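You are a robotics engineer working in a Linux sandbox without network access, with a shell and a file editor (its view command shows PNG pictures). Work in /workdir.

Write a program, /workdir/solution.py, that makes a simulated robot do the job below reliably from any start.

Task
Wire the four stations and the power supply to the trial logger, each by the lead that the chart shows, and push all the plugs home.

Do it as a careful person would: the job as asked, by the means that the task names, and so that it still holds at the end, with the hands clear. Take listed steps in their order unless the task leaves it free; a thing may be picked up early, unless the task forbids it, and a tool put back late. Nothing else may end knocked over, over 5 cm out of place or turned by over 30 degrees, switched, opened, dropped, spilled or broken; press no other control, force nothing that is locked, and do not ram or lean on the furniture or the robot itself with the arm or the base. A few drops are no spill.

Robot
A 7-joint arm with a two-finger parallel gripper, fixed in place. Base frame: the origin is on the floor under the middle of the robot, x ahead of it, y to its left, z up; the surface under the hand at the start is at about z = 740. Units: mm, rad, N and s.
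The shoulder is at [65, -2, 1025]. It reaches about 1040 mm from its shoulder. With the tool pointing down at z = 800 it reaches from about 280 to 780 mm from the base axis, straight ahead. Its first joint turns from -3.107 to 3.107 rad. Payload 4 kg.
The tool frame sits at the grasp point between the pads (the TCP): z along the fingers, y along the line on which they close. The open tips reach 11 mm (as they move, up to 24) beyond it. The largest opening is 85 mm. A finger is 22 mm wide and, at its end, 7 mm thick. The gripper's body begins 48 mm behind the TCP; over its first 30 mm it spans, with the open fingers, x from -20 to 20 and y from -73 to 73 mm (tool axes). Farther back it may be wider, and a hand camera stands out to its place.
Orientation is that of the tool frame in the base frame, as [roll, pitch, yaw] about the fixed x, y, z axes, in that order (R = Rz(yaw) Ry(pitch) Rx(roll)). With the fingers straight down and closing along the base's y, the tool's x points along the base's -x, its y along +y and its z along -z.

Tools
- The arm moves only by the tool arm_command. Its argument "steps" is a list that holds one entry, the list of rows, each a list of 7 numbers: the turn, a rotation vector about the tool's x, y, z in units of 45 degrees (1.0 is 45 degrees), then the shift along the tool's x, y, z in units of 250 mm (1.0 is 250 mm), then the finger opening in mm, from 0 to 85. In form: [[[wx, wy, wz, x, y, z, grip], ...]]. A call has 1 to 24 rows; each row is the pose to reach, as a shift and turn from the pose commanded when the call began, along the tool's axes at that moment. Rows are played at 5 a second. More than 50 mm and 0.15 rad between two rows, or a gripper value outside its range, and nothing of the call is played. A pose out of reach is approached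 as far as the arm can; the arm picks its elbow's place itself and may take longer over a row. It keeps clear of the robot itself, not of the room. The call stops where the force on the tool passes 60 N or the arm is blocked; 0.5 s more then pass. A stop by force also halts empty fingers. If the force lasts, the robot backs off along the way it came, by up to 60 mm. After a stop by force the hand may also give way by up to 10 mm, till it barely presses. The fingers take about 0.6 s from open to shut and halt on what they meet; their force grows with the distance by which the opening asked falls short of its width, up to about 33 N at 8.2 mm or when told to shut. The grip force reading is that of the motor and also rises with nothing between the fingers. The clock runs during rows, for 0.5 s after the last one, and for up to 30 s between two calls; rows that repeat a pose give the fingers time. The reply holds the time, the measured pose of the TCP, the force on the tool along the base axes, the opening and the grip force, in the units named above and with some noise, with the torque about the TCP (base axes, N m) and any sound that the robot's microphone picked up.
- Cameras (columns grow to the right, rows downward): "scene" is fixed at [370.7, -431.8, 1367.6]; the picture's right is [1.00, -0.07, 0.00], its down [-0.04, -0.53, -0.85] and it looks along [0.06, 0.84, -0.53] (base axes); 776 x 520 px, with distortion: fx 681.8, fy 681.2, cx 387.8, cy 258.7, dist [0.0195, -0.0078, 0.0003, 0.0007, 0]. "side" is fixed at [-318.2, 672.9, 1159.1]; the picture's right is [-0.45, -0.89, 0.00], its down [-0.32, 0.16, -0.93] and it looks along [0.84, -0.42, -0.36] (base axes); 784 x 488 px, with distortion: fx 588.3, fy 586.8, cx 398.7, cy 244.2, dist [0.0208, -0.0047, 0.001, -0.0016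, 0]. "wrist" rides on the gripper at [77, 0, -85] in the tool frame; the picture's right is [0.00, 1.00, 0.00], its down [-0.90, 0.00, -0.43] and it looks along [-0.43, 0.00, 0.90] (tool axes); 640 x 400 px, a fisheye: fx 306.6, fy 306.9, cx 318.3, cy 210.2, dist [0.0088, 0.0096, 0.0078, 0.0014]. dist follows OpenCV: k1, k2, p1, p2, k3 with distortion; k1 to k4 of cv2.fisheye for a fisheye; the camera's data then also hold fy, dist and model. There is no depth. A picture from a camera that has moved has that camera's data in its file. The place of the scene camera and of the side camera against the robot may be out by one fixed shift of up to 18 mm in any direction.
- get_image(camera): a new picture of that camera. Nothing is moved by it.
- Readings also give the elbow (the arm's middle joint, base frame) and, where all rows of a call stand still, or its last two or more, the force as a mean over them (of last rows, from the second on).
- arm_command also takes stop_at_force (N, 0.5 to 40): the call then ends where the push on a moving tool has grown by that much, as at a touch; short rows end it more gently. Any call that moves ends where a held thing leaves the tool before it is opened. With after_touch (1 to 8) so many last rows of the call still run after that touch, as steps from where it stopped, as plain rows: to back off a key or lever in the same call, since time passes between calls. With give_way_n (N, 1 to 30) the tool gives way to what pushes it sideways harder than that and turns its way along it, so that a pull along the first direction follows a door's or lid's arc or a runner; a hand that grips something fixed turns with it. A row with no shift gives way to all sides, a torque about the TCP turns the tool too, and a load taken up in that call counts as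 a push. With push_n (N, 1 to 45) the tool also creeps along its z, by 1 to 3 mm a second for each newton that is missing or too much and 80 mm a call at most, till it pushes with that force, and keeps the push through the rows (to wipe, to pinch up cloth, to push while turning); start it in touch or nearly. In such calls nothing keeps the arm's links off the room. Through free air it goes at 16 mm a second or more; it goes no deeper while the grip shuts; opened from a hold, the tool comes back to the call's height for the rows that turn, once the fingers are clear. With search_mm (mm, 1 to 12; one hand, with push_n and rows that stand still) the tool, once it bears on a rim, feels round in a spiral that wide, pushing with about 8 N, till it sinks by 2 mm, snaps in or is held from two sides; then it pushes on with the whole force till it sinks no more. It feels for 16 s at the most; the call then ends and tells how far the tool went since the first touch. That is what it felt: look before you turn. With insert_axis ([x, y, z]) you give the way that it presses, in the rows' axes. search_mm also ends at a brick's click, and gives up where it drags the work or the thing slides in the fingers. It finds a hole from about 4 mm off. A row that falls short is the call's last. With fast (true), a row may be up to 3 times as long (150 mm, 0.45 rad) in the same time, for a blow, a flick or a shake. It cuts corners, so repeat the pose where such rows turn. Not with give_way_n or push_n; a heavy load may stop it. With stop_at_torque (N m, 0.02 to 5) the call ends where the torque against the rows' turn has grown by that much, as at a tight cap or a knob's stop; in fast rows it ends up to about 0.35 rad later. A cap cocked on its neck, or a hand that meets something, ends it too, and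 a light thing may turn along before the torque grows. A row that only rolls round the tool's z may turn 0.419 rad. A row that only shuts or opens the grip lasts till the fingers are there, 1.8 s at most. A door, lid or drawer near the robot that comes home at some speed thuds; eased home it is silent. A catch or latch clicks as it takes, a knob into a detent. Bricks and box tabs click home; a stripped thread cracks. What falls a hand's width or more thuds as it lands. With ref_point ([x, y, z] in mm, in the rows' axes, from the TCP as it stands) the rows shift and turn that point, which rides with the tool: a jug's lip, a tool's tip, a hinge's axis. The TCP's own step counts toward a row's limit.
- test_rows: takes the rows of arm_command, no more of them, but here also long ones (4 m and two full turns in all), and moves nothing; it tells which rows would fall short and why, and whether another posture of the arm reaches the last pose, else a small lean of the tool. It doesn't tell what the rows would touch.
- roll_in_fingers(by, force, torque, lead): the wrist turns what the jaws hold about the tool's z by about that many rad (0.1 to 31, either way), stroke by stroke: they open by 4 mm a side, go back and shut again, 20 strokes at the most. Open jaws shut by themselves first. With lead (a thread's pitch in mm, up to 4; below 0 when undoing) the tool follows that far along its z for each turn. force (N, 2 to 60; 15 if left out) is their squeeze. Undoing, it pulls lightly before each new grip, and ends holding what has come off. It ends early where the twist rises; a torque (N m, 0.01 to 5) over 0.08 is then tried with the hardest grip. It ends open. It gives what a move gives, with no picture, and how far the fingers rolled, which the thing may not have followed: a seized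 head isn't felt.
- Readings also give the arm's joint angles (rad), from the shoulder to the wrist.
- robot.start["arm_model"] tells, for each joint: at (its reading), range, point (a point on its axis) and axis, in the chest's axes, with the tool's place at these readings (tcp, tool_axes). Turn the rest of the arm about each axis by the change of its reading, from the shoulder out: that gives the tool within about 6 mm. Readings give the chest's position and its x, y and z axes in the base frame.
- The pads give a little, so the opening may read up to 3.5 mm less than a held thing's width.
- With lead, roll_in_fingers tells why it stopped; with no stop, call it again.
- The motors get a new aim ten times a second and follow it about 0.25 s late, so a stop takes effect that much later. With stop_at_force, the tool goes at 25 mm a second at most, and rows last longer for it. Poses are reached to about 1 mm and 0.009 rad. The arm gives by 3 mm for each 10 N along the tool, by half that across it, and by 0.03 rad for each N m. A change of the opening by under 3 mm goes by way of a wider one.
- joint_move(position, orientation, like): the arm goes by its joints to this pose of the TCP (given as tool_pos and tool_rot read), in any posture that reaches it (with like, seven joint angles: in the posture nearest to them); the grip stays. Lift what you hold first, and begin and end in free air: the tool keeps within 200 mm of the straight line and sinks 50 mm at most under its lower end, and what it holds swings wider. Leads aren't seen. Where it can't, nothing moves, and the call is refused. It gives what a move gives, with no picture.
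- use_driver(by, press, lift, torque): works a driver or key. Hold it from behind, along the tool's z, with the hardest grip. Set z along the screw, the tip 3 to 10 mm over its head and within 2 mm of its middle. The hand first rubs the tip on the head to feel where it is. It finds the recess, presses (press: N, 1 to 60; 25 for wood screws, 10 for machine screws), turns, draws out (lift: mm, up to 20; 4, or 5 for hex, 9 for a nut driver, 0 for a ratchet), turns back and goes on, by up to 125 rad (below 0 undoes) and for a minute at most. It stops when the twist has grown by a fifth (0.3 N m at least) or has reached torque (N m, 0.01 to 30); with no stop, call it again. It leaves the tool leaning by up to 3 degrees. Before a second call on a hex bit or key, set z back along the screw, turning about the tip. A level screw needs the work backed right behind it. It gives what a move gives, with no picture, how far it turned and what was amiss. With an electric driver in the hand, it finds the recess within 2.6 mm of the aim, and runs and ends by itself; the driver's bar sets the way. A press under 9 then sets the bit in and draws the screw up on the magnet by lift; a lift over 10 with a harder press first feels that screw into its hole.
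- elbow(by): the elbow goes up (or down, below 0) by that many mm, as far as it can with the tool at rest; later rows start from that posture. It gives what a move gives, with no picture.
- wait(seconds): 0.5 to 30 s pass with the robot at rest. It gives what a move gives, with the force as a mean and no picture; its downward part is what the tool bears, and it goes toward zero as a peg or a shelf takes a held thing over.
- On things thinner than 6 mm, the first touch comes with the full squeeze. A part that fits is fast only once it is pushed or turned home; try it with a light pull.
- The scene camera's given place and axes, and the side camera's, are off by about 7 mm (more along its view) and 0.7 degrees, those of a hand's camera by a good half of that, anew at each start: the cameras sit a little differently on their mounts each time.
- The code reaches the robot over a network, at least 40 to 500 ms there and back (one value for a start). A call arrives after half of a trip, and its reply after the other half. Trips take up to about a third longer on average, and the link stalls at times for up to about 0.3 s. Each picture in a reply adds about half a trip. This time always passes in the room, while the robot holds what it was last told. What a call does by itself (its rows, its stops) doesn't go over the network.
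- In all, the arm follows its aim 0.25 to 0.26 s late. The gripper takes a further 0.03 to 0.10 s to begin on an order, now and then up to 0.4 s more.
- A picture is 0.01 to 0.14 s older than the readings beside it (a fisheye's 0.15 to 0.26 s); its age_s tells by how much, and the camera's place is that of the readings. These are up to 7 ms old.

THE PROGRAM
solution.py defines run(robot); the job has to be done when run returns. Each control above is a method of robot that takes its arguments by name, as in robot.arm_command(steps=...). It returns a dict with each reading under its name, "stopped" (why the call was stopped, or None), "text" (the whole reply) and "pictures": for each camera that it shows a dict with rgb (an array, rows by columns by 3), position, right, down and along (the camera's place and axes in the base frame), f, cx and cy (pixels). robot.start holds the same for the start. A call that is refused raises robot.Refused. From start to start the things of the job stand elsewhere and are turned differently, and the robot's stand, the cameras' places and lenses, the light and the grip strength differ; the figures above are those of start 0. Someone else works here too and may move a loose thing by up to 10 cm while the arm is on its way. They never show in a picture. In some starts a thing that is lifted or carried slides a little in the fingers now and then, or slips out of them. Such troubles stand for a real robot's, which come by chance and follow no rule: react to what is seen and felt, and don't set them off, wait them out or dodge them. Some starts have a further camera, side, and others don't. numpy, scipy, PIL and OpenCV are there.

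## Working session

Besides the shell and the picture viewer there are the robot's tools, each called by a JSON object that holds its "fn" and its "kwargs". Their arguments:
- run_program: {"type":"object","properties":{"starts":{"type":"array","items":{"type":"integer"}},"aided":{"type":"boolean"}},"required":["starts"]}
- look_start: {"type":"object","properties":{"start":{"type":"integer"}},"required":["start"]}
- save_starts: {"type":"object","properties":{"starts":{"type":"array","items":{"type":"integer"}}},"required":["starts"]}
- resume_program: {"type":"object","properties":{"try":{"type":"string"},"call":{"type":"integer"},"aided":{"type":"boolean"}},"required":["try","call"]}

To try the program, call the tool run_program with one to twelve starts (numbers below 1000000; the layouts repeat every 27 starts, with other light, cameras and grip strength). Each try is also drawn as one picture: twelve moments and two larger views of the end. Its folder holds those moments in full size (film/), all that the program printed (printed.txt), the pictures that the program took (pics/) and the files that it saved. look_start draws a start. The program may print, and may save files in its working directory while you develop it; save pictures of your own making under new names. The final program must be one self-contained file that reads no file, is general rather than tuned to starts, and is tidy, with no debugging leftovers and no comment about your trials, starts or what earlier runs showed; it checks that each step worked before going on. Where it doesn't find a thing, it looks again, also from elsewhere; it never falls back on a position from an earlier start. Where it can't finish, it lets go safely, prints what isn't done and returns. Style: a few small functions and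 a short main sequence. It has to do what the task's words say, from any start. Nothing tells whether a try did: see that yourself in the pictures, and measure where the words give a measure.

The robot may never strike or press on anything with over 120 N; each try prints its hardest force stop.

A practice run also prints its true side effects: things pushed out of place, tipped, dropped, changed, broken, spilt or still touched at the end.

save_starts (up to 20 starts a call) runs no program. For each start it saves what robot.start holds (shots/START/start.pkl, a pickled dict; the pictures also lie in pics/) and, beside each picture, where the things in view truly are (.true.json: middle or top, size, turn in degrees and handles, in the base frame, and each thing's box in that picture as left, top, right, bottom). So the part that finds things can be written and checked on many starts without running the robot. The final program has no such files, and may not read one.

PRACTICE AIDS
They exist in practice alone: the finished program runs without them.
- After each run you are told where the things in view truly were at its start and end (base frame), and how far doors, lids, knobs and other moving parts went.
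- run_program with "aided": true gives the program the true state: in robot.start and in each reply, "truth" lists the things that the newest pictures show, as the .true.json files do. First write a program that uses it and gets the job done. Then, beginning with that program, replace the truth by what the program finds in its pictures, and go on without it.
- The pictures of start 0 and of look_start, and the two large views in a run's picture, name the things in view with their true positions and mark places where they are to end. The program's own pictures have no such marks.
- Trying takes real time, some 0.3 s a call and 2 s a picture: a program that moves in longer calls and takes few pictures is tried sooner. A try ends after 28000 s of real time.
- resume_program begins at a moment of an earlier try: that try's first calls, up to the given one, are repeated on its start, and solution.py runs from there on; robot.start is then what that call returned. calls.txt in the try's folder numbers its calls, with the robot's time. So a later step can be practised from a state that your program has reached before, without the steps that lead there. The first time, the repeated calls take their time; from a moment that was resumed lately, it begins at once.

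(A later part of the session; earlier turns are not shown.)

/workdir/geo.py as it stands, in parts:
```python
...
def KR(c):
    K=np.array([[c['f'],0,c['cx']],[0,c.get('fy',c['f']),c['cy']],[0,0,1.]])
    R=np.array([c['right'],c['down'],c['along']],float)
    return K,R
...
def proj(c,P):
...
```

```bash
cd /workdir; cat > kin.py <<'E'
import numpy as np,pickle
from scipy.spatial.transform import Rotation as Rot
from scipy.optimize import least_squares
np.set_printoptions(precision=2,suppress=True,linewidth=170)
s=pickle.load(open('shots/0/start.pkl','rb')); M=s['arm_model']; chest=np.array(s['chest position'])
def fk(q):
    R=np.eye(3);t=np.zeros(3);pts=[]
    for a,p,d in zip(M['axis'],M['point'],np.array(q)-M['at']):
        p=np.array(p);pts.append(R@p+t+chest); r=Rot.from_rotvec(np.array(a)*d).as_matrix(); t=t+R@(p-r@p); R=R@r
    return R@M['tcp']+t+chest,R@np.array(M['tool_axes']).T,pts
def ori(yaw,tilt=0,roll=0):
    return Rot.from_euler('ZXY',[yaw,-roll,-tilt]).as_matrix()@np.diag([-1.,1,-1])
def ik(p,R,q0,q3=None):
    def f(q):
        a,b,pts=fk(q); return np.r_[(a-p),300*Rot.from_matrix(R.T@b).as_rotvec(),.5*(q-q0),0 if q3 is None else 50*(q[2]-q3)]
    r=least_squares(f,q0); return r.x,np.linalg.norm(r.fun[:6])
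if __name__=='__main__':
  print(fk([0.178, 1.463, -1.674, 1.557, 1.459, 1.67, 2.197])[0],'416.5, 369.6, 805.6', np.array(M['point'])[0])
  for q3 in (-1.0,1.0):
    print('q3',q3)
    for name,p in dict(touch=(300,600,790),log=(480,300,790),read=(840,50,790),pow=(900,-20,790),near=(300,300,760),blue=(500,60,760)).items():
      for yaw in (45,-45,135,215):
        q0=np.array([np.arctan2(p[1],p[0]-60)+.6*q3,.9,q3,1.4,np.sign(q3)*2.3,-1.3,np.radians(yaw-45)+q3*.7])
        q,e=ik(np.array(p),ori(np.radians(yaw),.4),q0,q3); print(name,yaw,q,round(e,1),fk(q)[2][3].round())
E
python3 kin.py
```

```text
[416.1  370.03 805.95] 416.5, 369.6, 805.6 [  60.     0.  -128.4]
q3 -1.0
touch 45 [ 0.78  1.12 -1.    1.49 -1.68 -1.   -1.44] 0.0 [ 335.  258. 1212.]
touch -45 [ 1.15  1.38 -1.    0.57 -1.89 -1.74 -2.41] 0.0 [ 235.  373. 1109.]
touch 135 [ 0.6   1.22 -1.    1.17 -2.49 -0.97  0.94] 0.0 [ 388.  217. 1175.]
touch 215 [ 1.12  1.52 -1.   -0.02 -2.34 -1.96  2.61] 11.8 [ 252.  374. 1052.]
log 45 [-0.06  0.96 -1.    2.   -1.55 -0.64 -1.15] 0.0 [ 399.  -30. 1272.]
log -45 [ 0.32  1.09 -1.    1.6  -1.85 -1.37 -2.51] 0.0 [ 414.  109. 1225.]
log 135 [-0.09  1.14 -1.    1.44 -2.57 -1.04  1.47] 0.0 [ 438.  -41. 1206.]
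log 215 [ 0.26  1.26 -1.    1.03 -2.34 -1.64  2.66] 0.0 [ 447.   96. 1159.]
read 45 [-0.27  1.37 -1.    0.63 -2.38 -1.08  0.6 ] 0.0 [ 454. -117. 1116.]
read -45 [ 0.01  1.39 -1.    0.51 -1.77 -1.34 -1.3 ] 0.0 [ 473.   -2. 1104.]
read 135 [-0.03  1.51 -1.01 -0.02 -2.42 -1.71  2.34] 93.4 [ 479.  -21. 1054.]
read 215 [ 0.16  1.51 -1.01 -0.02 -1.94 -1.74  3.67] 108.9 [ 476.   57. 1057.]
pow 45 [-0.12  1.53 -1.   -0.02 -2.46 -1.34  0.95] 19.9 [ 476.  -59. 1048.]
pow -45 [ 0.1   1.53 -1.   -0.02 -1.83 -1.33 -0.89] 16.8 [ 479.   34. 1048.]
pow 135 [-0.1   1.51 -1.01 -0.02 -2.39 -1.62  2.42] 139.1 [ 477.  -52. 1054.]
pow 215 [ 0.07  1.51 -1.01 -0.02 -1.91 -1.63  3.75] 145.7 [ 479.   23. 1055.]
near 45 [ 0.26  0.97 -1.    2.44 -1.09 -0.9  -2.07] 0.0 [ 395.   82. 1266.]
near -45 [ 0.57  1.06 -1.    1.95 -1.89 -1.3  -3.05] 0.0 [ 372.  190. 1235.]
near 135 [-0.05  1.04 -1.    2.03 -2.33 -0.59  0.98] 0.0 [ 419.  -27. 1243.]
near 215 [ 0.28  1.14 -1.    1.64 -2.39 -1.25  2.24] 0.0 [ 428.   99. 1204.]
blue 45 [-0.73  1.01 -1.    2.15 -1.53 -0.48 -0.61] 0.0 [ 319. -242. 1252.]
blue -45 [-0.25  1.03 -1.    2.06 -1.57 -1.16 -2.48] 0.0 [ 405.  -98. 1244.]
blue 135 [-0.56  1.17 -1.    1.55 -2.49 -1.12  1.83] 0.0 [ 381. -213. 1193.]
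blue 215 [-0.25  1.2  -1.    1.43 -2.2  -1.49  2.84] 0.0 [ 437. -104. 1181.]
q3 1.0
touch 45 [ 1.8   1.07  1.    1.54  2.04 -0.71  0.3 ] 0.0 [ -18.  363. 1223.]
touch -45 [ 1.57  1.34  1.    0.61  2.56 -1.57 -1.87] 0.0 [  67.  411. 1116.]
touch 135 [ 1.44  1.17  1.    1.22  1.8  -1.39  2.01] 0.0 [ 120.  385. 1184.]
touch 215 [ 1.12  1.48  1.    0.02  1.94 -1.97  2.6 ] 11.8 [ 252.  373. 1058.]
log 45 [ 1.22  0.89  1.    2.04  1.54 -0.78  1.58] 0.0 [ 181.  306. 1287.]
log -45 [ 1.41  1.03  1.    1.64  2.57 -0.83 -1.13] 0.0 [ 126.  358. 1237.]
log 135 [ 0.91  1.08  1.    1.49  1.98 -1.48  2.7 ] 0.0 [ 295.  291. 1217.]
log 215 [ 1.    1.21  1.    1.07  2.36 -1.65  3.61] 0.0 [ 281.  329. 1167.]
read 45 [ 0.2   1.32  1.    0.67  1.8  -1.28  1.23] 0.0 [ 463.   72. 1123.]
read -45 [ 0.4   1.35  1.    0.56  2.45 -1.18 -0.79] 0.0 [ 443.  153. 1111.]
read 135 [-0.03  1.47  1.01  0.02  1.85 -1.72  2.34] 93.4 [ 479.  -21. 1060.]
read 215 [ 0.16  1.47  1.01  0.02  2.33 -1.75  3.67] 108.9 [ 475.   57. 1063.]
pow 45 [-0.12  1.49  1.    0.02  1.82 -1.35  0.94] 19.9 [ 476.  -59. 1054.]
pow -45 [ 0.1   1.49  1.    0.02  2.45 -1.34 -0.88] 16.8 [ 478.   34. 1054.]
pow 135 [-0.1   1.47  1.01  0.02  1.87 -1.63  2.42] 139.1 [ 476.  -52. 1060.]
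pow 215 [ 0.07  1.47  1.01  0.02  2.36 -1.64  3.76] 145.7 [ 479.   23. 1061.]
near 45 [ 1.63  0.89  1.    2.48  1.05 -0.73  1.85] 0.0 [  50.  329. 1287.]
near -45 [ 1.82  0.99  1.    1.99  2.49 -0.7  -1.3 ] 0.0 [ -21.  346. 1250.]
near 135 [ 1.23  0.97  1.    2.08  1.84 -1.23  2.93] 0.0 [ 184.  328. 1258.]
near 215 [ 1.39  1.09  1.    1.69  2.3  -1.35  3.67] 0.0 [ 135.  367. 1216.]
blue 45 [ 0.6   0.94  1.    2.19  1.48 -1.03  2.31] 0.0 [ 348.  185. 1269.]
blue -45 [ 1.04  0.96  1.    2.1   1.99 -0.44 -0.09] 0.0 [ 243.  297. 1260.]
blue 135 [ 0.49  1.12  1.    1.59  2.1  -1.45  3.18] 0.0 [ 399.  172. 1205.]
blue 215 [ 0.74  1.15  1.    1.48  2.47 -1.31  4.1 ] 0.0 [ 351.  255. 1192.]
```

```bash
cd /workdir; cat > xlib.py <<'E'
import numpy as np, pickle, time
from scipy.spatial.transform import Rotation as Rot
np.set_printoptions(precision=2,suppress=True,linewidth=200)
Z=np.array([0,0,1.])
def pose(r):
    return np.array(r['tool_pos'],float), Rot.from_euler('xyz',r['tool_rot']).as_matrix()
def ori(yaw,tilt=0,roll=0):
    return Rot.from_euler('ZXY',[yaw,-roll,-tilt],degrees=True).as_matrix()@np.diag([-1.,1,-1])
class X:
    def __init__(s,robot): s.robot=robot; s.r=robot.start; s.g=85
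    def log(s,tag):
        r=s.r; t=r['text'].split('\n')
        print(tag,'|',' | '.join(l for l in t if not l.startswith(('chest','joints allow','elbow'))),'| STOP' if r['stopped'] else '',r['stopped'] or '')
    def go(s,p,R=None,g=None,step=40,hold=0,tag='',**kw):
        p0,R0=pose(s.r); R=R0 if R is None else R; s.g=s.g if g is None else g
        rv=Rot.from_matrix(R0.T@R).as_rotvec(); d=R0.T@(np.array(p)-p0)
        n=int(min(24-hold,max(1,np.ceil(np.linalg.norm(d)/step),np.ceil(np.linalg.norm(rv)/.12))))
        rows=[[*(rv*k/n/(np.pi/4)),*(d*k/n/250),s.g] for k in list(range(1,n+1))+[n]*hold]
        s.r=s.robot.arm_command(steps=[[list(map(float,r)) for r in rows]],**kw); s.log(f'go {tag} {np.array(p)}')
    def rel(s,d,g=None,step=40,hold=0,tag='',**kw):
        p0,R0=pose(s.r); s.g=s.g if g is None else g; d=R0.T@np.array(d,float)
        n=int(min(24-hold,max(1,np.ceil(np.linalg.norm(d)/step))))
        rows=[[0,0,0,*(d*k/n/250),s.g] for k in list(range(1,n+1))+[n]*hold]
        s.r=s.robot.arm_command(steps=[[list(map(float,r)) for r in rows]],**kw); s.log(f'rel {tag} {R0@d}')
    def wait(s,t=.5):
        s.r=s.robot.wait(seconds=t); s.log('wait')
    def pic(s,name,cam='wrist'):
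        r=s.robot.get_image(camera=cam); c=r['pictures'][cam]; print('pic',name,c['position'],c['along'],c['age_s'],r['text'][:100].replace('\n','|'))
        pickle.dump(dict(c,truth=r.get('truth'),reading=s.r['text']),open(f'{name}.pkl','wb')); return r
    def posture(s,p,R,like):
        s.r=s.robot.joint_move(position=list(map(float,p)),orientation=Rot.from_matrix(R).as_euler('xyz').tolist(),like=like); s.log('joint_move')
E
cat xlib.py > solution.py; cat >> solution.py <<'E'
def run(robot):
    x=X(robot); n=np.array([.7071,.7071,0]);u=np.array([.7071,-.7071,0]); c=np.array([440,368,740.])
    x.posture(c-100*n+300*Z,ori(45),[0.1,.8,-1,1.4,-2.2,-1.3,-.6])
    x.pic('s0','scene')
    x.go(c-60*n+130*Z,ori(45,20)); x.pic('a0'); x.wait(); x.pic('a1'); x.wait(); x.pic('a2')
    for d in ([.3,0,0],[.3,0,0],[.3,0,0],[0,0,.3],[0,0,.3],[0,0,.3],[0,0,-.3],[0,-1,0],[0,1,0]):
        x.rel(d); x.wait()
    k=0
    for yaw,tilt,roll,du,dn,dz in ((45,40,0,0,-50,110),(45,0,0,0,-80,100),(75,20,0,40,-60,110),(15,20,0,-40,-60,110),(45,20,25,-20,-60,110),(45,20,-25,20,-60,110),(45,20,0,250,10,110),(45,20,20,330,10,110),(45,20,0,-254,10,130)):
        x.go(c+du*u+dn*n+dz*Z,ori(yaw,tilt,roll)); x.wait(); x.pic(f'c{k}'); k+=1
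    x.go(c-70*n+40*u+130*Z,ori(45,0),30)
    for g,t in ((30,0),(14,0),(30,20),(14,20)):
        x.go(c-70*n+40*u+45*Z,ori(45,t),g); x.wait()
        x.rel([0,0,-30],step=2,stop_at_force=4); x.wait(); x.pic(f't{g}_{t}'); x.rel([0,0,10])
    x.pic('s1','scene'); x.pic('s2','side')
E
```

```text
(no output)
```

{"fn": "run_program", "kwargs": {"starts": [0]}}

```text
start 0: the program ran to its end; ended at 100 s after 80 calls; force stops 0; side effects: none; picture: runs/004_start0/film.png
truly, at the start (base frame, mm): red lead middle [260.0, 497.0, 742.0]; red plug middle [349.0, 365.0, 747.0], turned -139.0 degrees; red plug middle [376.0, 389.0, 747.0], turned -139.0 degrees; yellow lead middle [234.0, 637.0, 742.0]; yellow plug middle [310.0, 498.0, 747.0], turned -145.0 degrees; yellow plug middle [340.0, 519.0, 747.0], turned -145.0 degrees; green lead middle [186.0, 429.0, 742.0]; green plug middle [297.0, 315.0, 747.0], turned -129.0 degrees; green plug middle [320.0, 343.0, 747.0], turned -129.0 degrees; blue lead middle [474.0, 123.0, 742.0]; blue plug middle [362.0, 221.0, 746.0], turned 42.0 degrees; blue plug middle [389.0, 245.0, 746.0], turned 41.0 degrees; white lead middle [677.0, 163.0, 742.0]; white plug middle [558.0, 240.0, 747.0], turned 64.0 degrees; white plug middle [573.0, 272.0, 747.0], turned 64.0 degrees
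truly, at the end (base frame, mm): red lead middle [260.0, 497.0, 742.0]; red plug middle [349.0, 365.0, 747.0], turned -139.0 degrees; red plug middle [376.0, 389.0, 747.0], turned -139.0 degrees; yellow lead middle [234.0, 637.0, 742.0]; yellow plug middle [310.0, 498.0, 747.0], turned -145.0 degrees; yellow plug middle [340.0, 519.0, 747.0], turned -145.0 degrees; green lead middle [186.0, 429.0, 742.0]; green plug middle [297.0, 315.0, 747.0], turned -129.0 degrees; green plug middle [320.0, 343.0, 747.0], turned -129.0 degrees; blue lead middle [474.0, 123.0, 742.0]; blue plug middle [362.0, 221.0, 746.0], turned 42.0 degrees; blue plug middle [389.0, 245.0, 746.0], turned 41.0 degrees; white lead middle [677.0, 163.0, 742.0]; white plug middle [558.0, 240.0, 747.0], turned 64.0 degrees; white plug middle [573.0, 272.0, 747.0], turned 64.0 degrees; wiring chart middle [705.0, 558.0, 873.0], turned -52.0 degrees
89.8, 766.0] | tool_rot: [3.136, 0.353, -2.36] | ft_force: [-0.3, -0.6, 0.0] | mean force: [-0.31, -0.08, 0.53] | ft_torque: [0.01, -0.03, -0.04] | finger_gap: 30.2 | gripper_force: 0.0 | joint angles: [0.314, 0.73, -0.456, 2.157, -1.36, -0.239, -1.574]  
pic t30_20 [347.1 219.2 818.3] [ 0.51  0.51 -0.7 ] 0.209 taken
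rel  [ 0. -0. 10.] | t: 92.7 | tool_pos: [418.9, 289.9, 775.8] | tool_rot: [3.137, 0.354, -2.36] | ft_force: [-0.8, -0.1, -0.8] | ft_torque: [-0.01, -0.02, -0.02] | finger_gap: 30.2 | gripper_force: 0.1 | joint angles: [0.342, 0.691, -0.415, 2.155, -1.48, -0.201, -1.466]  
go  [418.79 290.22 785.  ] | t: 93.5 | tool_pos: [418.7, 290.7, 785.5] | tool_rot: [-3.14, 0.347, -2.356] | ft_force: [0.2, -0.5, -0.1] | ft_torque: [-0.03, -0.01, 0.0] | finger_gap: 14.2 | gripper_force: 0.0 | joint angles: [0.34, 0.665, -0.426, 2.143, -1.682, -0.211, -1.272]  
wait | t: 94.6 | tool_pos: [418.7, 290.4, 785.3] | tool_rot: [-3.14, 0.347, -2.356] | ft_force: [-0.3, 0.9, 0.2] | mean force: [0.05, -0.07, -0.42] | ft_torque: [0.02, 0.0, 0.0] | finger_gap: 14.2 | gripper_force: 0.1 | joint angles: [0.34, 0.665, -0.426, 2.143, -1.682, -0.211, -1.272]  
rel  [  0.   0. -30.] | t: 97.6 | tool_pos: [419.0, 290.3, 766.4] | tool_rot: [-3.142, 0.347, -2.356] | ft_force: [-0.9, -0.6, 0.0] | ft_torque: [-0.03, 0.03, -0.01] | finger_gap: 14.2 | gripper_force: 0.0 | joint angles: [0.358, 0.714, -0.403, 2.152, -1.407, -0.208, -1.541] | stopped in row 12: the force on the tool changed by as much as was asked; the commanded pose now lies on the row's line, as far along as the tool got | STOP stopped in row 12: the force on the tool changed by as much as was asked; the commanded pose now lies on the row's line, as far along as the tool got
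wait | t: 98.7 | tool_pos: [419.2, 290.4, 766.5] | tool_rot: [-3.14, 0.347, -2.356] | ft_force: [-1.0, -0.1, 0.2] | mean force: [-0.24, 0.02, 0.64] | ft_torque: [0.01, 0.01, -0.01] | finger_gap: 14.2 | gripper_force: 0.0 | joint angles: [0.358, 0.714, -0.403, 2.15, -1.405, -0.209, -1.541]  
pic t14_20 [347.2 220.  819.3] [ 0.51  0.5  -0.7 ] 0.205 taken
rel  [-0. -0. 10.] | t: 99.8 | tool_pos: [419.2, 290.1, 776.7] | tool_rot: [-3.14, 0.347, -2.356] | ft_force: [-0.4, 0.4, -0.4] | ft_torque: [-0.02, 0.02, -0.02] | finger_gap: 14.2 | gripper_force: 0.0 | joint angles: [0.358, 0.684, -0.401, 2.149, -1.555, -0.199, -1.398]  
pic s1 [ 370.7 -431.8 1367.6] [ 0.06  0.84 -0.53] 0.021 taken
pic s2 [-318.2  672.9 1159.1] [ 0.84 -0.42 -0.36] 0.024 taken
```

```bash
cd /workdir; R=$(ls -d runs/* | tail -1); echo $R; sed 's/ft_torque[^|]*|//; s/gripper_force[^|]*|//' $R/printed.txt | cut -c1-300
```

```text
runs/004_start0
joint_move | t: 14.9 | tool_pos: [369.1, 297.1, 1040.5] | tool_rot: [-3.14, 0.0, -2.353] | ft_force: [0.2, 0.2, -0.4] |  finger_gap: 85.4 |  joint angles: [0.026, 0.579, -1.25, 1.494, -2.592, -1.464, -0.496]  
pic s0 [ 370.7 -431.8 1367.6] [ 0.06  0.84 -0.53] 0.052 taken
go  [397.57 325.57 870.  ] | t: 16.7 | tool_pos: [397.3, 326.4, 869.4] | tool_rot: [-3.141, 0.346, -2.365] | ft_force: [-0.4, -0.6, 0.5] |  finger_gap: 85.4 |  joint angles: [0.11, 0.625, -0.942, 2.039, -2.056, -0.597, -0.983]  
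pic a0 [325.1 256.8 922.2] [ 0.51  0.5  -0.7 ] 0.218 taken
wait | t: 17.9 | tool_pos: [397.5, 326.6, 869.1] | tool_rot: [3.142, 0.347, -2.363] | ft_force: [0.3, 0.3, -0.1] | mean force: [-0.21, -0.29, 0.23] |  finger_gap: 85.4 |  joint angles: [0.11, 0.625, -0.941, 2.04, -2.054, -0.593, -0.984]  
pic a1 [325.2 256.9 922.1] [ 0.51  0.5  -0.7 ] 0.229 taken
wait | t: 19.1 | tool_pos: [397.4, 326.7, 869.1] | tool_rot: [3.142, 0.347, -2.363] | ft_force: [0.6, -0.9, 0.0] | mean force: [0.12, 0.01, 0.22] |  finger_gap: 85.4 |  joint angles: [0.11, 0.625, -0.941, 2.04, -2.054, -0.593, -0.984]  
pic a2 [325.2 256.9 922. ] [ 0.51  0.5  -0.7 ] 0.217 taken
rel  [ 0.3 -0.   0. ] | t: 20.0 | tool_pos: [397.4, 326.7, 869.1] | tool_rot: [3.142, 0.347, -2.363] | ft_force: [0.8, -0.5, -0.8] |  finger_gap: 85.4 |  joint angles: [0.11, 0.625, -0.941, 2.04, -2.054, -0.593, -0.984]  
wait | t: 21.1 | tool_pos: [397.4, 326.7, 869.1] | tool_rot: [3.142, 0.347, -2.363] | ft_force: [-1.1, 0.8, 0.3] | mean force: [-0.1, 0.02, 0.32] |  finger_gap: 85.4 |  joint angles: [0.11, 0.625, -0.941, 2.04, -2.054, -0.593, -0.984]  
rel  [ 0.3 -0.   0. ] | t: 21.9 | tool_pos: [398.6, 326.7, 869.3] | tool_rot: [3.142, 0.347, -2.363] | ft_force: [-0.4, 1.1, -0.9] |  finger_gap: 85.4 |  joint angles: [0.108, 0.627, -0.941, 2.039, -2.054, -0.595, -0.981]  
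wait | t: 23.0 | tool_pos: [398.6, 326.8, 869.3] | tool_rot: [3.142, 0.347, -2.363] | ft_force: [-0.5, 0.5, -0.2] | mean force: [-0.04, -0.01, 0.17] |  finger_gap: 85.4 |  joint angles: [0.108, 0.627, -0.941, 2.039, -2.054, -0.595, -0.981]  
rel  [ 0.3 -0.   0. ] | t: 23.8 | tool_pos: [398.5, 326.8, 869.3] | tool_rot: [3.142, 0.347, -2.363] | ft_force: [-0.2, 0.3, 0.0] |  finger_gap: 85.4 |  joint angles: [0.108, 0.627, -0.941, 2.039, -2.054, -0.595, -0.981]  
wait | t: 24.9 | tool_pos: [398.5, 326.8, 869.3] | tool_rot: [3.142, 0.347, -2.363] | ft_force: [0.2, 0.7, 1.3] | mean force: [-0.07, 0.03, 0.01] |  finger_gap: 85.4 |  joint angles: [0.108, 0.627, -0.941, 2.039, -2.054, -0.595, -0.981]  
rel  [-0.  -0.   0.3] | t: 25.6 | tool_pos: [398.5, 326.8, 869.3] | tool_rot: [3.142, 0.347, -2.363] | ft_force: [-0.4, -0.2, -0.1] |  finger_gap: 85.4 |  joint angles: [0.108, 0.627, -0.941, 2.039, -2.054, -0.595, -0.981]  
wait | t: 26.7 | tool_pos: [398.5, 326.8, 869.3] | tool_rot: [3.142, 0.347, -2.363] | ft_force: [-0.1, 0.5, 0.2] | mean force: [0.08, 0.06, -0.26] |  finger_gap: 85.4 |  joint angles: [0.108, 0.627, -0.941, 2.039, -2.054, -0.595, -0.981]  
rel  [-0.  -0.   0.3] | t: 27.5 | tool_pos: [398.3, 325.8, 870.2] | tool_rot: [3.142, 0.347, -2.363] | ft_force: [-0.1, 0.0, -0.2] |  finger_gap: 85.4 |  joint angles: [0.105, 0.623, -0.944, 2.039, -2.058, -0.595, -0.977]  
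wait | t: 28.6 | tool_pos: [398.3, 325.9, 870.1] | tool_rot: [3.142, 0.347, -2.363] | ft_force: [-0.5, -1.0, 0.1] | mean force: [0.0, -0.08, -0.16] |  finger_gap: 85.4 |  joint angles: [0.105, 0.625, -0.944, 2.039, -2.058, -0.595, -0.977]  
rel  [-0.  -0.   0.3] | t: 29.4 | tool_pos: [398.3, 325.9, 870.1] | tool_rot: [3.142, 0.347, -2.363] | ft_force: [-0.2, -0.2, -0.6] |  finger_gap: 85.4 |  joint angles: [0.105, 0.623, -0.944, 2.039, -2.058, -0.595, -0.977]  
wait | t: 30.5 | tool_pos: [398.3, 325.9, 870.1] | tool_rot: [3.142, 0.347, -2.363] | ft_force: [-0.2, 0.2, 0.2] | mean force: [0.09, -0.02, 0.21] |  finger_gap: 85.4 |  joint angles: [0.105, 0.623, -0.944, 2.039, -2.058, -0.595, -0.977]  
rel  [ 0.   0.  -0.3] | t: 31.3 | tool_pos: [398.3, 325.9, 870.1] | tool_rot: [3.142, 0.347, -2.363] | ft_force: [-0.1, -0.1, 0.1] |  finger_gap: 85.4 |  joint angles: [0.105, 0.623, -0.944, 2.039, -2.058, -0.595, -0.977]  
wait | t: 32.4 | tool_pos: [398.3, 325.9, 870.1] | tool_rot: [3.142, 0.347, -2.363] | ft_force: [-0.8, 0.1, -0.2] | mean force: [-0.07, -0.23, 0.15] |  finger_gap: 85.4 |  joint angles: [0.105, 0.623, -0.944, 2.039, -2.058, -0.595, -0.977]  
rel  [ 0. -1.  0.] | t: 33.1 | tool_pos: [398.4, 324.8, 870.1] | tool_rot: [3.142, 0.347, -2.363] | ft_force: [0.1, -0.3, -0.2] |  finger_gap: 85.4 |  joint angles: [0.101, 0.623, -0.946, 2.042, -2.058, -0.593, -0.976]  
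wait | t: 34.2 | tool_pos: [398.4, 324.8, 870.1] | tool_rot: [3.142, 0.347, -2.363] | ft_force: [0.1, -0.1, -0.9] | mean force: [0.19, -0.12, -0.08] |  finger_gap: 85.4 |  joint angles: [0.101, 0.623, -0.946, 2.042, -2.058, -0.593, -0.976]  
rel  [-0.  1. -0.] | t: 35.0 | tool_pos: [398.6, 325.6, 870.3] | tool_rot: [3.142, 0.347, -2.363] | ft_force: [0.9, -0.6, -0.2] |  finger_gap: 85.4 |  joint angles: [0.105, 0.625, -0.944, 2.039, -2.058, -0.595, -0.977]  
wait | t: 36.1 | tool_pos: [398.6, 325.7, 870.3] | tool_rot: [3.142, 0.347, -2.363] | ft_force: [0.1, -1.4, -0.3] | mean force: [-0.03, 0.04, 0.24] |  finger_gap: 85.4 |  joint angles: [0.105, 0.623, -0.944, 2.039, -2.058, -0.595, -0.977]  
go  [404.64 332.64 850.  ] | t: 38.2 | tool_pos: [404.4, 332.7, 850.0] | tool_rot: [-3.14, 0.698, -2.351] | ft_force: [0.2, 0.5, -0.2] |  finger_gap: 85.4 |  joint angles: [0.117, 0.721, -0.89, 2.372, -0.763, -0.681, -2.183]  
wait | t: 39.3 | tool_pos: [404.5, 332.7, 849.3] | tool_rot: [-3.138, 0.7, -2.351] | ft_force: [-0.4, 0.7, 0.4] | mean force: [0.25, 0.04, 0.0] |  finger_gap: 85.4 |  joint angles: [0.119, 0.724, -0.89, 2.372, -0.763, -0.686, -2.185]  
pic c0 [324.3 253.5 864.2] [ 0.64  0.64 -0.41] 0.225 taken
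go  [383.43 311.43 840.  ] | t: 42.6 | tool_pos: [382.9, 311.8, 840.8] | tool_rot: [3.135, 0.0, -2.354] | ft_force: [0.3, -0.5, -0.8] |  finger_gap: 85.4 |  joint angles: [0.234, 0.756, -0.843, 1.775, -2.459, -0.929, -0.583]  
wait | t: 43.7 | tool_pos: [383.2, 311.8, 840.8] | tool_rot: [3.136, 0.0, -2.354] | ft_force: [0.1, 0.1, 1.2] | mean force: [0.1, -0.14, -0.02] |  finger_gap: 85.4 |  joint angles: [0.236, 0.756, -0.841, 1.775, -2.457, -0.93, -0.583]  
pic c1 [329.1 257.8 924.7] [ 0.3   0.31 -0.9 ] 0.219 taken
go  [425.86 297.29 850.  ] | t: 45.6 | tool_pos: [425.4, 296.9, 850.4] | tool_rot: [3.14, 0.353, -1.831] | ft_force: [0.1, 0.2, -0.5] |  finger_gap: 85.4 |  joint angles: [-0.159, 0.785, -1.051, 1.979, -2.236, -0.572, -0.068]  
wait | t: 46.7 | tool_pos: [425.5, 296.7, 850.3] | tool_rot: [3.139, 0.351, -1.834] | ft_force: [0.1, 1.1, 0.2] | mean force: [0.2, 0.03, -0.13] |  finger_gap: 85.4 |  joint angles: [-0.159, 0.784, -1.049, 1.979, -2.238, -0.571, -0.072]  
pic c2 [399.  199.8 902.7] [ 0.19  0.69 -0.7 ] 0.222 taken
go  [369.29 353.86 850.  ] | t: 49.2 | tool_pos: [369.9, 354.2, 849.2] | tool_rot: [-3.138, 0.355, -2.882] | ft_force: [-0.4, 0.3, 0.0] |  finger_gap: 85.4 |  joint angles: [0.726, 0.539, -0.387, 2.002, -2.217, -0.567, -1.56]  
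wait | t: 50.3 | tool_pos: [369.6, 354.6, 849.0] | tool_rot: [-3.14, 0.353, -2.88] | ft_force: [0.2, -0.5, -0.8] | mean force: [-0.03, 0.06, 0.07] |  finger_gap: 85.4 |  joint angles: [0.724, 0.541, -0.389, 2.002, -2.217, -0.565, -1.559]  
pic c3 [271.4 329.6 901.6] [ 0.69  0.18 -0.7 ] 0.201 taken
go  [383.43 339.72 850.  ] | t: 52.2 | tool_pos: [383.5, 339.4, 850.1] | tool_rot: [-2.681, 0.311, -2.206] | ft_force: [-1.4, -0.2, 0.2] |  finger_gap: 85.4 |  joint angles: [0.881, 0.595, -0.358, 2.019, -1.944, -0.78, -1.292]  
wait | t: 53.3 | tool_pos: [383.7, 339.0, 850.6] | tool_rot: [-2.681, 0.312, -2.206] | ft_force: [0.1, -0.1, 0.2] | mean force: [-0.04, -0.21, -0.07] |  finger_gap: 85.4 |  joint angles: [0.88, 0.593, -0.358, 2.023, -1.941, -0.78, -1.293]  
pic c4 [295.9 284.7 898.9] [ 0.71  0.29 -0.64] 0.214 taken
go  [411.72 311.43 850.  ] | t: 55.7 | tool_pos: [412.2, 311.1, 849.9] | tool_rot: [2.681, 0.316, -2.51] | ft_force: [-0.7, -0.6, 0.2] |  finger_gap: 85.4 |  joint angles: [-0.298, 0.901, -1.1, 1.99, -2.478, -0.449, -0.353]  
wait | t: 56.8 | tool_pos: [412.0, 311.3, 849.7] | tool_rot: [2.681, 0.314, -2.509] | ft_force: [0.4, 0.1, -0.3] | mean force: [0.1, 0.07, 0.05] |  finger_gap: 85.4 |  joint angles: [-0.298, 0.902, -1.1, 1.988, -2.478, -0.45, -0.353]  
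pic c5 [356.  225.2 897.5] [ 0.3   0.71 -0.64] 0.204 taken
go  [623.85 198.3  850.  ] | t: 59.0 | tool_pos: [623.5, 199.4, 849.6] | tool_rot: [3.138, 0.349, -2.355] | ft_force: [0.5, 0.4, -0.4] |  finger_gap: 85.4 |  joint angles: [-0.272, 0.92, -0.948, 1.578, -2.272, -0.735, -0.136]  
wait | t: 60.0 | tool_pos: [623.7, 199.4, 849.9] | tool_rot: [3.14, 0.351, -2.354] | ft_force: [0.4, 0.0, 0.1] | mean force: [0.17, -0.13, 0.0] |  finger_gap: 85.4 |  joint angles: [-0.272, 0.918, -0.946, 1.581, -2.269, -0.731, -0.14]  
pic c6 [551.9 128.8 902.3] [ 0.51  0.51 -0.7 ] 0.217 taken
go  [680.41 141.73 850.  ] | t: 61.5 | tool_pos: [680.7, 142.9, 850.5] | tool_rot: [-2.771, 0.328, -2.232] | ft_force: [-0.8, 1.1, 0.0] |  finger_gap: 85.4 |  joint angles: [-0.113, 0.819, -0.663, 1.635, -1.944, -0.616, -0.372]  
wait | t: 62.6 | tool_pos: [680.6, 142.6, 850.5] | tool_rot: [-2.772, 0.326, -2.232] | ft_force: [0.3, -1.0, -0.2] | mean force: [-0.05, 0.05, 0.02] |  finger_gap: 85.4 |  joint angles: [-0.113, 0.819, -0.663, 1.635, -1.944, -0.618, -0.372]  
pic c7 [596.   84.9 899.8] [ 0.67  0.33 -0.66] 0.219 taken
go  [267.47 554.67 870.  ] | t: 66.4 | tool_pos: [267.2, 552.6, 868.4] | tool_rot: [-3.134, 0.349, -2.356] | ft_force: [-0.4, -0.8, 0.1] |  finger_gap: 85.4 |  joint angles: [0.867, 0.785, -0.742, 1.595, -2.14, -0.857, -1.255]  
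wait | t: 67.4 | tool_pos: [267.0, 552.6, 869.6] | tool_rot: [-3.138, 0.351, -2.356] | ft_force: [0.5, -0.8, 0.2] | mean force: [0.07, 0.0, 0.33] |  finger_gap: 85.4 |  joint angles: [0.864, 0.784, -0.745, 1.597, -2.14, -0.855, -1.253]  
pic c8 [195.  482.4 921.9] [ 0.51  0.5  -0.7 ] 0.2 taken
go  [418.79 290.22 870.  ] | t: 69.8 | tool_pos: [419.1, 292.6, 869.5] | tool_rot: [3.131, 0.003, -2.358] | ft_force: [0.4, -0.2, -0.1] |  finger_gap: 30.2 |  joint angles: [0.098, 0.782, -0.969, 1.693, -2.424, -1.059, -0.517]  
go  [418.79 290.22 785.  ] | t: 71.1 | tool_pos: [419.3, 288.4, 784.0] | tool_rot: [-3.135, -0.007, -2.351] | ft_force: [-0.6, -0.9, -0.2] |  finger_gap: 30.2 |  joint angles: [0.164, 0.909, -0.853, 1.768, -2.269, -0.902, -0.63]  
wait | t: 72.2 | tool_pos: [419.3, 288.4, 784.1] | tool_rot: [-3.135, -0.007, -2.351] | ft_force: [0.2, 0.0, -0.7] | mean force: [-0.05, 0.04, 0.1] |  finger_gap: 30.2 |  joint angles: [0.164, 0.908, -0.853, 1.768, -2.269, -0.901, -0.63]  
rel  [ -0.   0. -30.] | t: 75.5 | tool_pos: [419.7, 288.2, 763.8] | tool_rot: [-3.135, -0.007, -2.351] | ft_force: [-0.8, -1.7, 1.3] |  finger_gap: 30.2 |  joint angles: [0.18, 0.941, -0.822, 1.777, -2.236, -0.86, -0.654] | stopped in row 14: the force on the tool changed by as much as was asked; th
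wait | t: 76.5 | tool_pos: [419.8, 288.3, 763.8] | tool_rot: [-3.135, -0.007, -2.351] | ft_force: [1.0, 0.3, 0.1] | mean force: [-0.05, -0.33, 0.22] |  finger_gap: 30.2 |  joint angles: [0.182, 0.941, -0.82, 1.777, -2.236, -0.86, -0.654]  
pic t30_0 [365.4 235.6 848.4] [ 0.3   0.3  -0.91] 0.218 taken
rel  [ 0. -0. 10.] | t: 77.5 | tool_pos: [419.8, 288.2, 774.0] | tool_rot: [-3.133, -0.007, -2.351] | ft_force: [-0.4, -0.1, -0.4] |  finger_gap: 30.2 |  joint angles: [0.173, 0.923, -0.836, 1.775, -2.251, -0.88, -0.644]  
go  [418.79 290.22 785.  ] | t: 78.8 | tool_pos: [418.6, 290.0, 785.1] | tool_rot: [-3.14, 0.0, -2.36] | ft_force: [-0.1, -0.6, 0.8] |  finger_gap: 14.2 |  joint angles: [0.162, 0.904, -0.853, 1.773, -2.272, -0.89, -0.639]  
wait | t: 79.9 | tool_pos: [418.6, 290.0, 785.1] | tool_rot: [-3.14, 0.0, -2.36] | ft_force: [-0.9, 0.2, 0.8] | mean force: [0.16, -0.06, 0.1] |  finger_gap: 14.2 |  joint angles: [0.162, 0.904, -0.852, 1.773, -2.272, -0.89, -0.639]  
rel  [  0.   0. -30.] | t: 83.0 | tool_pos: [418.2, 291.1, 764.2] | tool_rot: [-3.14, 0.0, -2.36] | ft_force: [-0.2, -0.7, 1.5] |  finger_gap: 14.2 |  joint angles: [0.183, 0.935, -0.819, 1.782, -2.238, -0.848, -0.667] | stopped in row 13: the force on the tool changed by as much as was asked; the c
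wait | t: 84.1 | tool_pos: [418.2, 291.0, 764.2] | tool_rot: [-3.14, 0.0, -2.36] | ft_force: [-0.5, -1.3, 0.6] | mean force: [0.15, -0.08, 0.05] |  finger_gap: 14.2 |  joint angles: [0.183, 0.935, -0.819, 1.782, -2.238, -0.848, -0.667]  
pic t14_0 [363.2 238.2 848.4] [ 0.31  0.3  -0.9 ] 0.202 taken
rel  [-0.  0. 10.] | t: 85.0 | tool_pos: [418.7, 290.8, 774.2] | tool_rot: [-3.14, 0.0, -2.36] | ft_force: [-0.7, 0.7, -1.2] |  finger_gap: 14.2 |  joint angles: [0.175, 0.92, -0.834, 1.778, -2.255, -0.867, -0.651]  
go  [418.79 290.22 785.  ] | t: 86.5 | tool_pos: [418.3, 290.2, 785.4] | tool_rot: [3.141, 0.347, -2.358] | ft_force: [0.2, -0.3, -0.1] |  finger_gap: 30.2 |  joint angles: [0.318, 0.674, -0.457, 2.145, -1.665, -0.23, -1.286]  
wait | t: 87.6 | tool_pos: [418.2, 290.3, 785.4] | tool_rot: [3.136, 0.353, -2.36] | ft_force: [-0.3, 0.9, -1.0] | mean force: [0.3, -0.07, -0.1] |  finger_gap: 30.2 |  joint angles: [0.323, 0.67, -0.443, 2.15, -1.623, -0.213, -1.326]  
rel  [  0.   0. -30.] | t: 90.7 | tool_pos: [418.7, 289.8, 766.0] | tool_rot: [3.136, 0.353, -2.36] | ft_force: [-0.6, 0.4, 1.2] |  finger_gap: 30.2 |  joint angles: [0.314, 0.728, -0.456, 2.157, -1.36, -0.239, -1.573] | stopped in row 12: the force on the tool changed by as much as was asked; the c
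wait | t: 91.8 | tool_pos: [418.9, 289.8, 766.0] | tool_rot: [3.136, 0.353, -2.36] | ft_force: [-0.3, -0.6, 0.0] | mean force: [-0.31, -0.08, 0.53] |  finger_gap: 30.2 |  joint angles: [0.314, 0.73, -0.456, 2.157, -1.36, -0.239, -1.574]  
pic t30_20 [347.1 219.2 818.3] [ 0.51  0.51 -0.7 ] 0.209 taken
rel  [ 0. -0. 10.] | t: 92.7 | tool_pos: [418.9, 289.9, 775.8] | tool_rot: [3.137, 0.354, -2.36] | ft_force: [-0.8, -0.1, -0.8] |  finger_gap: 30.2 |  joint angles: [0.342, 0.691, -0.415, 2.155, -1.48, -0.201, -1.466]  
go  [418.79 290.22 785.  ] | t: 93.5 | tool_pos: [418.7, 290.7, 785.5] | tool_rot: [-3.14, 0.347, -2.356] | ft_force: [0.2, -0.5, -0.1] |  finger_gap: 14.2 |  joint angles: [0.34, 0.665, -0.426, 2.143, -1.682, -0.211, -1.272]  
wait | t: 94.6 | tool_pos: [418.7, 290.4, 785.3] | tool_rot: [-3.14, 0.347, -2.356] | ft_force: [-0.3, 0.9, 0.2] | mean force: [0.05, -0.07, -0.42] |  finger_gap: 14.2 |  joint angles: [0.34, 0.665, -0.426, 2.143, -1.682, -0.211, -1.272]  
rel  [  0.   0. -30.] | t: 97.6 | tool_pos: [419.0, 290.3, 766.4] | tool_rot: [-3.142, 0.347, -2.356] | ft_force: [-0.9, -0.6, 0.0] |  finger_gap: 14.2 |  joint angles: [0.358, 0.714, -0.403, 2.152, -1.407, -0.208, -1.541] | stopped in row 12: the force on the tool changed by as much as was asked; t
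wait | t: 98.7 | tool_pos: [419.2, 290.4, 766.5] | tool_rot: [-3.14, 0.347, -2.356] | ft_force: [-1.0, -0.1, 0.2] | mean force: [-0.24, 0.02, 0.64] |  finger_gap: 14.2 |  joint angles: [0.358, 0.714, -0.403, 2.15, -1.405, -0.209, -1.541]  
pic t14_20 [347.2 220.  819.3] [ 0.51  0.5  -0.7 ] 0.205 taken
rel  [-0. -0. 10.] | t: 99.8 | tool_pos: [419.2, 290.1, 776.7] | tool_rot: [-3.14, 0.347, -2.356] | ft_force: [-0.4, 0.4, -0.4] |  finger_gap: 14.2 |  joint angles: [0.358, 0.684, -0.401, 2.149, -1.555, -0.199, -1.398]  
pic s1 [ 370.7 -431.8 1367.6] [ 0.06  0.84 -0.53] 0.021 taken
pic s2 [-318.2  672.9 1159.1] [ 0.84 -0.42 -0.36] 0.024 taken
```

```bash
cd /workdir; cat > ba1.py <<'E'
from geo import *
from o1 import Z,n,u
from scipy.optimize import least_squares
from scipy.spatial.transform import Rotation as Rot
np.set_printoptions(precision=2,suppress=True,linewidth=150)
R='runs/004_start0/'
ids=['a0','a1','a2']+[f'c{i}' for i in range(9)]+['t30_0','t30_20']
C={i:pickle.load(open(R+i+'.pkl','rb')) for i in ids}
c3=np.array([439.8,368.2,781.5])
P={k:c3+a*u+b*n for k,(a,b) in dict(c1=(-80,0),c2=(-40,0),c3=(0,0),usb=(40,0),dc=(80,0),touch=(-304,67),rot=(-204,67),force=(200,67),read=(300,67),pow=(400,67)).items()}
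def ortho(c,o,a,b,w,h,s):
    X,Y=np.meshgrid(np.arange(-w,w+s/2,s),np.arange(-h,h+s/2,s))
    px=proj(c,o+X[...,None]*a+Y[...,None]*b).astype(np.float32)
    return cv2.remap(c['rgb'],px[...,0],px[...,1],cv2.INTER_CUBIC)
obs=[]
for k in P:
    for i in ids:
        im=ortho(C[i],P[k],u,-Z,14,14,.25); g=im.mean(2)
        bg=np.median(g); b=cv2.GaussianBlur(g,(0,0),3)[32:81,32:81]; lo=b.min(); yy,xx=np.unravel_index(b.argmin(),b.shape)
        m=(g<(bg+lo)/2).astype(np.uint8); nn,l,st,ce=cv2.connectedComponentsWithStats(m)
        j=l[yy+32,xx+32]
        d=P[k]-C[i]['position']; d/=np.linalg.norm(d)
        if j and lo<.6*bg and st[j,0]>3 and st[j,1]>3 and st[j,0]+st[j,2]<110 and st[j,1]+st[j,3]<110 and d@n>.5 and st[j,4]>500:
            q=P[k]+(ce[j,0]-56)*.25*u-(ce[j,1]-56)*.25*Z; obs.append((k,i,proj(C[i],q)))
def corr(c,x):
    K,Rm=KR(c); d=dict(c); d['position']=c['position']+x[:3]@Rm; R2=Rot.from_rotvec(x[3:6]).as_matrix().T@Rm
    d['right'],d['down'],d['along']=R2; return d
ks=list(P)
def res(x):
    cc={i:corr(C[i],x) for i in ids}
    return np.concatenate([proj(cc[i],x[6+3*ks.index(k):9+3*ks.index(k)])-px for k,i,px in obs]+[x[:3]/30,x[3:6]/.05])
x0=np.r_[np.zeros(6),np.concatenate([P[k] for k in ks])]
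s=least_squares(res,x0,loss='soft_l1',f_scale=.5)
print(s.x[:3],np.degrees(s.x[3:6])); r=res(s.x)[:-6].reshape(-1,2)
for i in ids: print(i,' '.join(f'{o[0]}:{e[0]:.2f},{e[1]:.2f}' for o,e in zip(obs,r) if o[1]==i))
Q=s.x[6:].reshape(-1,3); u=Q[4]-Q[0];u[2]=0;u/=np.linalg.norm(u);n=np.array([-u[1],u[0],0]); print(np.degrees(np.arctan2(n[1],n[0])))
for k,q in zip(ks,Q): print(k,q,np.array([(q-Q[2])@u,(q-Q[2])@n]))
E
python3 ba1.py; python3 -c "
import pickle,numpy as np
from xlib import *
import re
for i in ['a1','c0','c2','c4','c7','t30_0']:
    c=pickle.load(open(f'runs/004_start0/{i}.pkl','rb')); t=c['reading']
    p=np.array(eval(re.search('tool_pos: (.*)',t)[1])); R=Rot.from_euler('xyz',eval(re.search('tool_rot: (.*)',t)[1])).as_matrix()
    np.set_printoptions(precision=4)
    print((c['position']-p)@R,c['right']@R,c['along']@R)
"
```

```text
[1.68 3.78 8.3 ] [-0.06  0.08  0.19]
a0 c1:-0.76,-1.87 c2:-0.77,-2.06 c3:-0.72,-2.12 usb:-0.69,-2.17 dc:-0.39,-2.25 touch:-0.69,-1.35 rot:-0.70,-1.51 force:-0.23,-2.00 read:-0.14,-1.89
a1 c1:0.08,0.27 c2:0.10,0.26 c3:0.04,0.24 usb:-0.00,0.31 dc:0.17,0.13 touch:0.00,0.03 rot:0.07,0.14 force:0.04,0.19 read:0.02,0.11
a2 c1:0.14,0.36 c2:0.13,0.32 c3:0.05,0.36 usb:0.05,0.32 dc:0.16,0.22 touch:0.05,0.12 rot:0.12,0.20 force:0.05,0.25 read:-0.00,0.18
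c0 c1:0.05,0.06 c2:0.08,-0.01 c3:0.15,0.04 usb:0.12,0.09 dc:0.17,-0.14 touch:0.06,0.13 rot:0.05,0.16 force:0.13,-0.01 read:0.14,-0.06
c1 c2:0.10,-0.02 c3:0.05,0.04 usb:-0.07,0.04 touch:-0.02,-0.23 read:-0.21,0.06
c2 c1:-0.04,-0.05 c2:-0.03,-0.06 c3:0.02,-0.08 usb:0.11,0.05 dc:0.02,-0.11 force:-0.08,-0.07
c3 c1:-0.00,-0.20 c2:-0.02,-0.11 c3:-0.01,-0.11 usb:-0.07,-0.09 dc:0.28,-0.25 rot:-0.27,-0.08
c4 c2:-0.05,0.08 c3:0.04,0.03 usb:0.05,0.05 dc:0.33,0.12 force:0.19,0.09 read:0.19,0.05
c5 c1:0.19,0.10 c2:0.07,0.06 c3:0.06,0.03 usb:-0.02,0.05 touch:0.32,-0.02 rot:0.32,0.02
c6 force:-0.21,-0.05 read:-0.19,-0.04 pow:0.00,-0.05
c7 force:0.20,0.17 read:0.11,0.13 pow:-0.01,0.04
c8 touch:0.01,0.25 rot:0.00,0.30
t30_0 
t30_20 usb:0.13,-0.19 dc:-10.41,6.57 rot:0.17,-0.28 read:0.10,0.05
44.92943929348321
c1 [388.77 432.38 779.63] [-80.14   0.15]
c2 [417.07 404.04 779.62] [-40.09   0.17]
c3 [445.26 375.54 779.75] [0. 0.]
usb [473.46 347.1  779.87] [40.05 -0.12]
dc [501.89 318.98 779.6 ] [80.03  0.15]
touch [277.09 638.6  779.73] [-305.01   66.72]
rot [347.75 567.9  779.82] [-205.06   66.82]
force [633.93 281.19 779.9 ] [200.04  66.94]
read [704.57 210.41 779.87] [300.04  66.97]
pow [775.8  139.91 779.47] [400.25  67.61]
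[ 76.4099   1.1209 -83.9919] [-0.0024  1.      0.0005] [-0.4306 -0.0014  0.9026]
[ 76.6047   0.9908 -84.0085] [-0.0007  1.      0.0004] [-0.4299 -0.0006  0.9029]
[ 76.3155   0.5935 -83.7449] [-0.0014  0.9999  0.0022] [-0.4308 -0.0025  0.9025]
[ 76.3526   0.9454 -84.6144] [-0.0014  1.      0.0006] [-0.4307 -0.0012  0.9024]
[ 76.5667   1.0736 -83.9841] [-0.0024  1.      0.0012] [-0.4306 -0.0021  0.9026]
[ 76.3142   1.0412 -84.0766] [-0.0018  1.      0.001 ] [-0.4302 -0.0017  0.9026]
```

```bash
cd /workdir; python3 - <<'E'
s=open('xlib.py').read()
a=s.index("    def log(s,tag):"); b=s.index("    def go(")
s=s[:a]+'''    def log(s,tag):
        r=s.r; p=np.array(r['tool_pos'])-O; f=np.array(r.get('mean force',r['ft_force']))
        extra=[l for l in r['text'].split('\\n') if l.split(':')[0] not in r or l.startswith(('stop','sound'))]
        print(f"{tag[:14]:14s} t{r['t']:.0f} unz {B@p} F {B@f} T {B@np.array(r['ft_torque'])} gap {r['finger_gap']} {r['gripper_force']} q {np.round(r['joint angles'],1)[[2,4,5,6]]}",[k+str(r[k]) for k in r if k not in KNOWN],' '.join(extra)[:230])
'''+s[b:]
s=s.replace("class X:","""n=np.array([.70711,.70711,0]);u=np.array([.70711,-.70711,0]);B=np.array([u,n,Z]);O=np.array([445.3,375.5,780.])
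KNOWN={'stopped','text','t','tool_pos','tool_rot','ft_force','ft_torque','finger_gap','gripper_force','joint angles','elbow','chest position','chest axes','pictures','mean force','truth',"joints allow a turn about the tool's z of"}
class X:""").replace("s.log(f'go {tag} {np.array(p)}')","s.log('go '+tag)").replace("s.log(f'rel {tag} {R0@d}')","s.log('rel '+tag)")
s=s.replace("""print('pic',name,c['position'],c['along'],c['age_s'],r['text'][:100].replace('\\n','|'))""","pass")
open('xlib.py','w').write(s)
E
cat xlib.py > solution.py; cat >> solution.py <<'E'
def plugs(x,col,name):
    r=x.pic(name); out=[]
    tr=r['truth']; tr=tr['things'] if isinstance(tr,dict) else tr
    for t in tr:
        if t['name']==col+' plug':
            h=t['yaw']+90; d=np.array([np.cos(np.radians(h)),np.sin(np.radians(h)),0]); c=np.array(t['centre'])-(t['size'][2]/2-25)*d
            out.append((c,(h+180)%360-180)); print('  truth',col,B@(c-O),h,t['tilt'],t['foot_top_z'])
    return out
def transfer(x,c,h,sock,pin,tag,tilt=15,off=(0,0),search=False):
    R=ori(h,tilt); zt=R[:,2]; d=ori(h)@[-1,0,0]
    tip=740.8+11*np.sin(np.radians(tilt)); depth=23.8-(c[2]-tip)/np.cos(np.radians(tilt))
    g=c-2*d-depth*zt
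    x.go(g+90*Z,R,32,tag='over'); x.go(g+30*Z,R); x.wait(); x.pic(tag+'_pre'); x.go(g,R,step=10); x.go(g,R)
    x.rel([0,0,0],g=0,hold=2,tag='shut'); x.pic(tag+'_shut')
    p,Rg=pose(x.r); inh=Rg.T@(c-p); inh[1]=0
    x.rel([0,0,50],step=20,tag='lift'); x.wait(); x.pic(tag+'_lift')
    R=ori(45,tilt); home=sock-15*n-R@inh+off[0]*u+off[1]*Z
    x.go(home-(pin+30)*n+20*Z,R,step=25,tag='carry'); x.go(home-(pin+6)*n,R,step=15); x.go(home-(pin+6)*n,R); x.wait(); x.pic(tag+'_front'); print('  home',B@(home-O))
    if search:
        x.rel(12*n,step=2,stop_at_force=3,tag='touch'); x.pic(tag+'_touch')
        x.rel([0,0,0],hold=2,push_n=20,search_mm=5,insert_axis=list(map(float,R.T@n)),tag='search'); x.wait()
    else:
        for k in range((pin+14)//3):
            x.rel(3*n,hold=2,tag='in')
            if -np.dot(x.r['mean force'],n)>25: break
    x.pic(tag+'_home'); x.rel(-4*n,hold=2,tag='back'); 
    x.rel([0,0,0],g=30,hold=2,tag='open'); x.go(pose(x.r)[0]-25*zt*0+50*Z-10*n,R,tag='up'); x.wait(); x.pic(tag+'_done')
    x.go(O-100*n+200*Z,ori(45)); x.wait()
def run(robot):
    x=X(robot)
    x.posture(O-100*n+230*Z,ori(45),[-0.1,1.45,-1.65,1.8,1.5,1.6,2.0]); x.wait()
    P=plugs(x,'red','o0'); c,h=max(P,key=lambda p:p[0]@n)
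    transfer(x,c,h,O-80*u,30,'r1')
    P=plugs(x,'red','o1'); c,h=min(P,key=lambda p:p[0][2])
    transfer(x,c,h,O-305*u+67*n,30,'r2',off=(2,-2),search=True)
    P=plugs(x,'red','o2')
    x.posture(O-100*n+230*Z,ori(45),[-0.1,1.45,-1.65,1.8,-1.6,-1.6,-1.1]); x.wait()
    P=plugs(x,'blue','o3'); c,h=max(P,key=lambda p:p[0]@n)
    transfer(x,c,h,O+40*u,9,'b1')
    P=plugs(x,'blue','o4'); c,h=min(P,key=lambda p:p[0][2])
    transfer(x,c,h,O+300*u+67*n,9,'b2',off=(2,2),search=True)
    P=plugs(x,'blue','o5')
E
```

```text
(no output)
```

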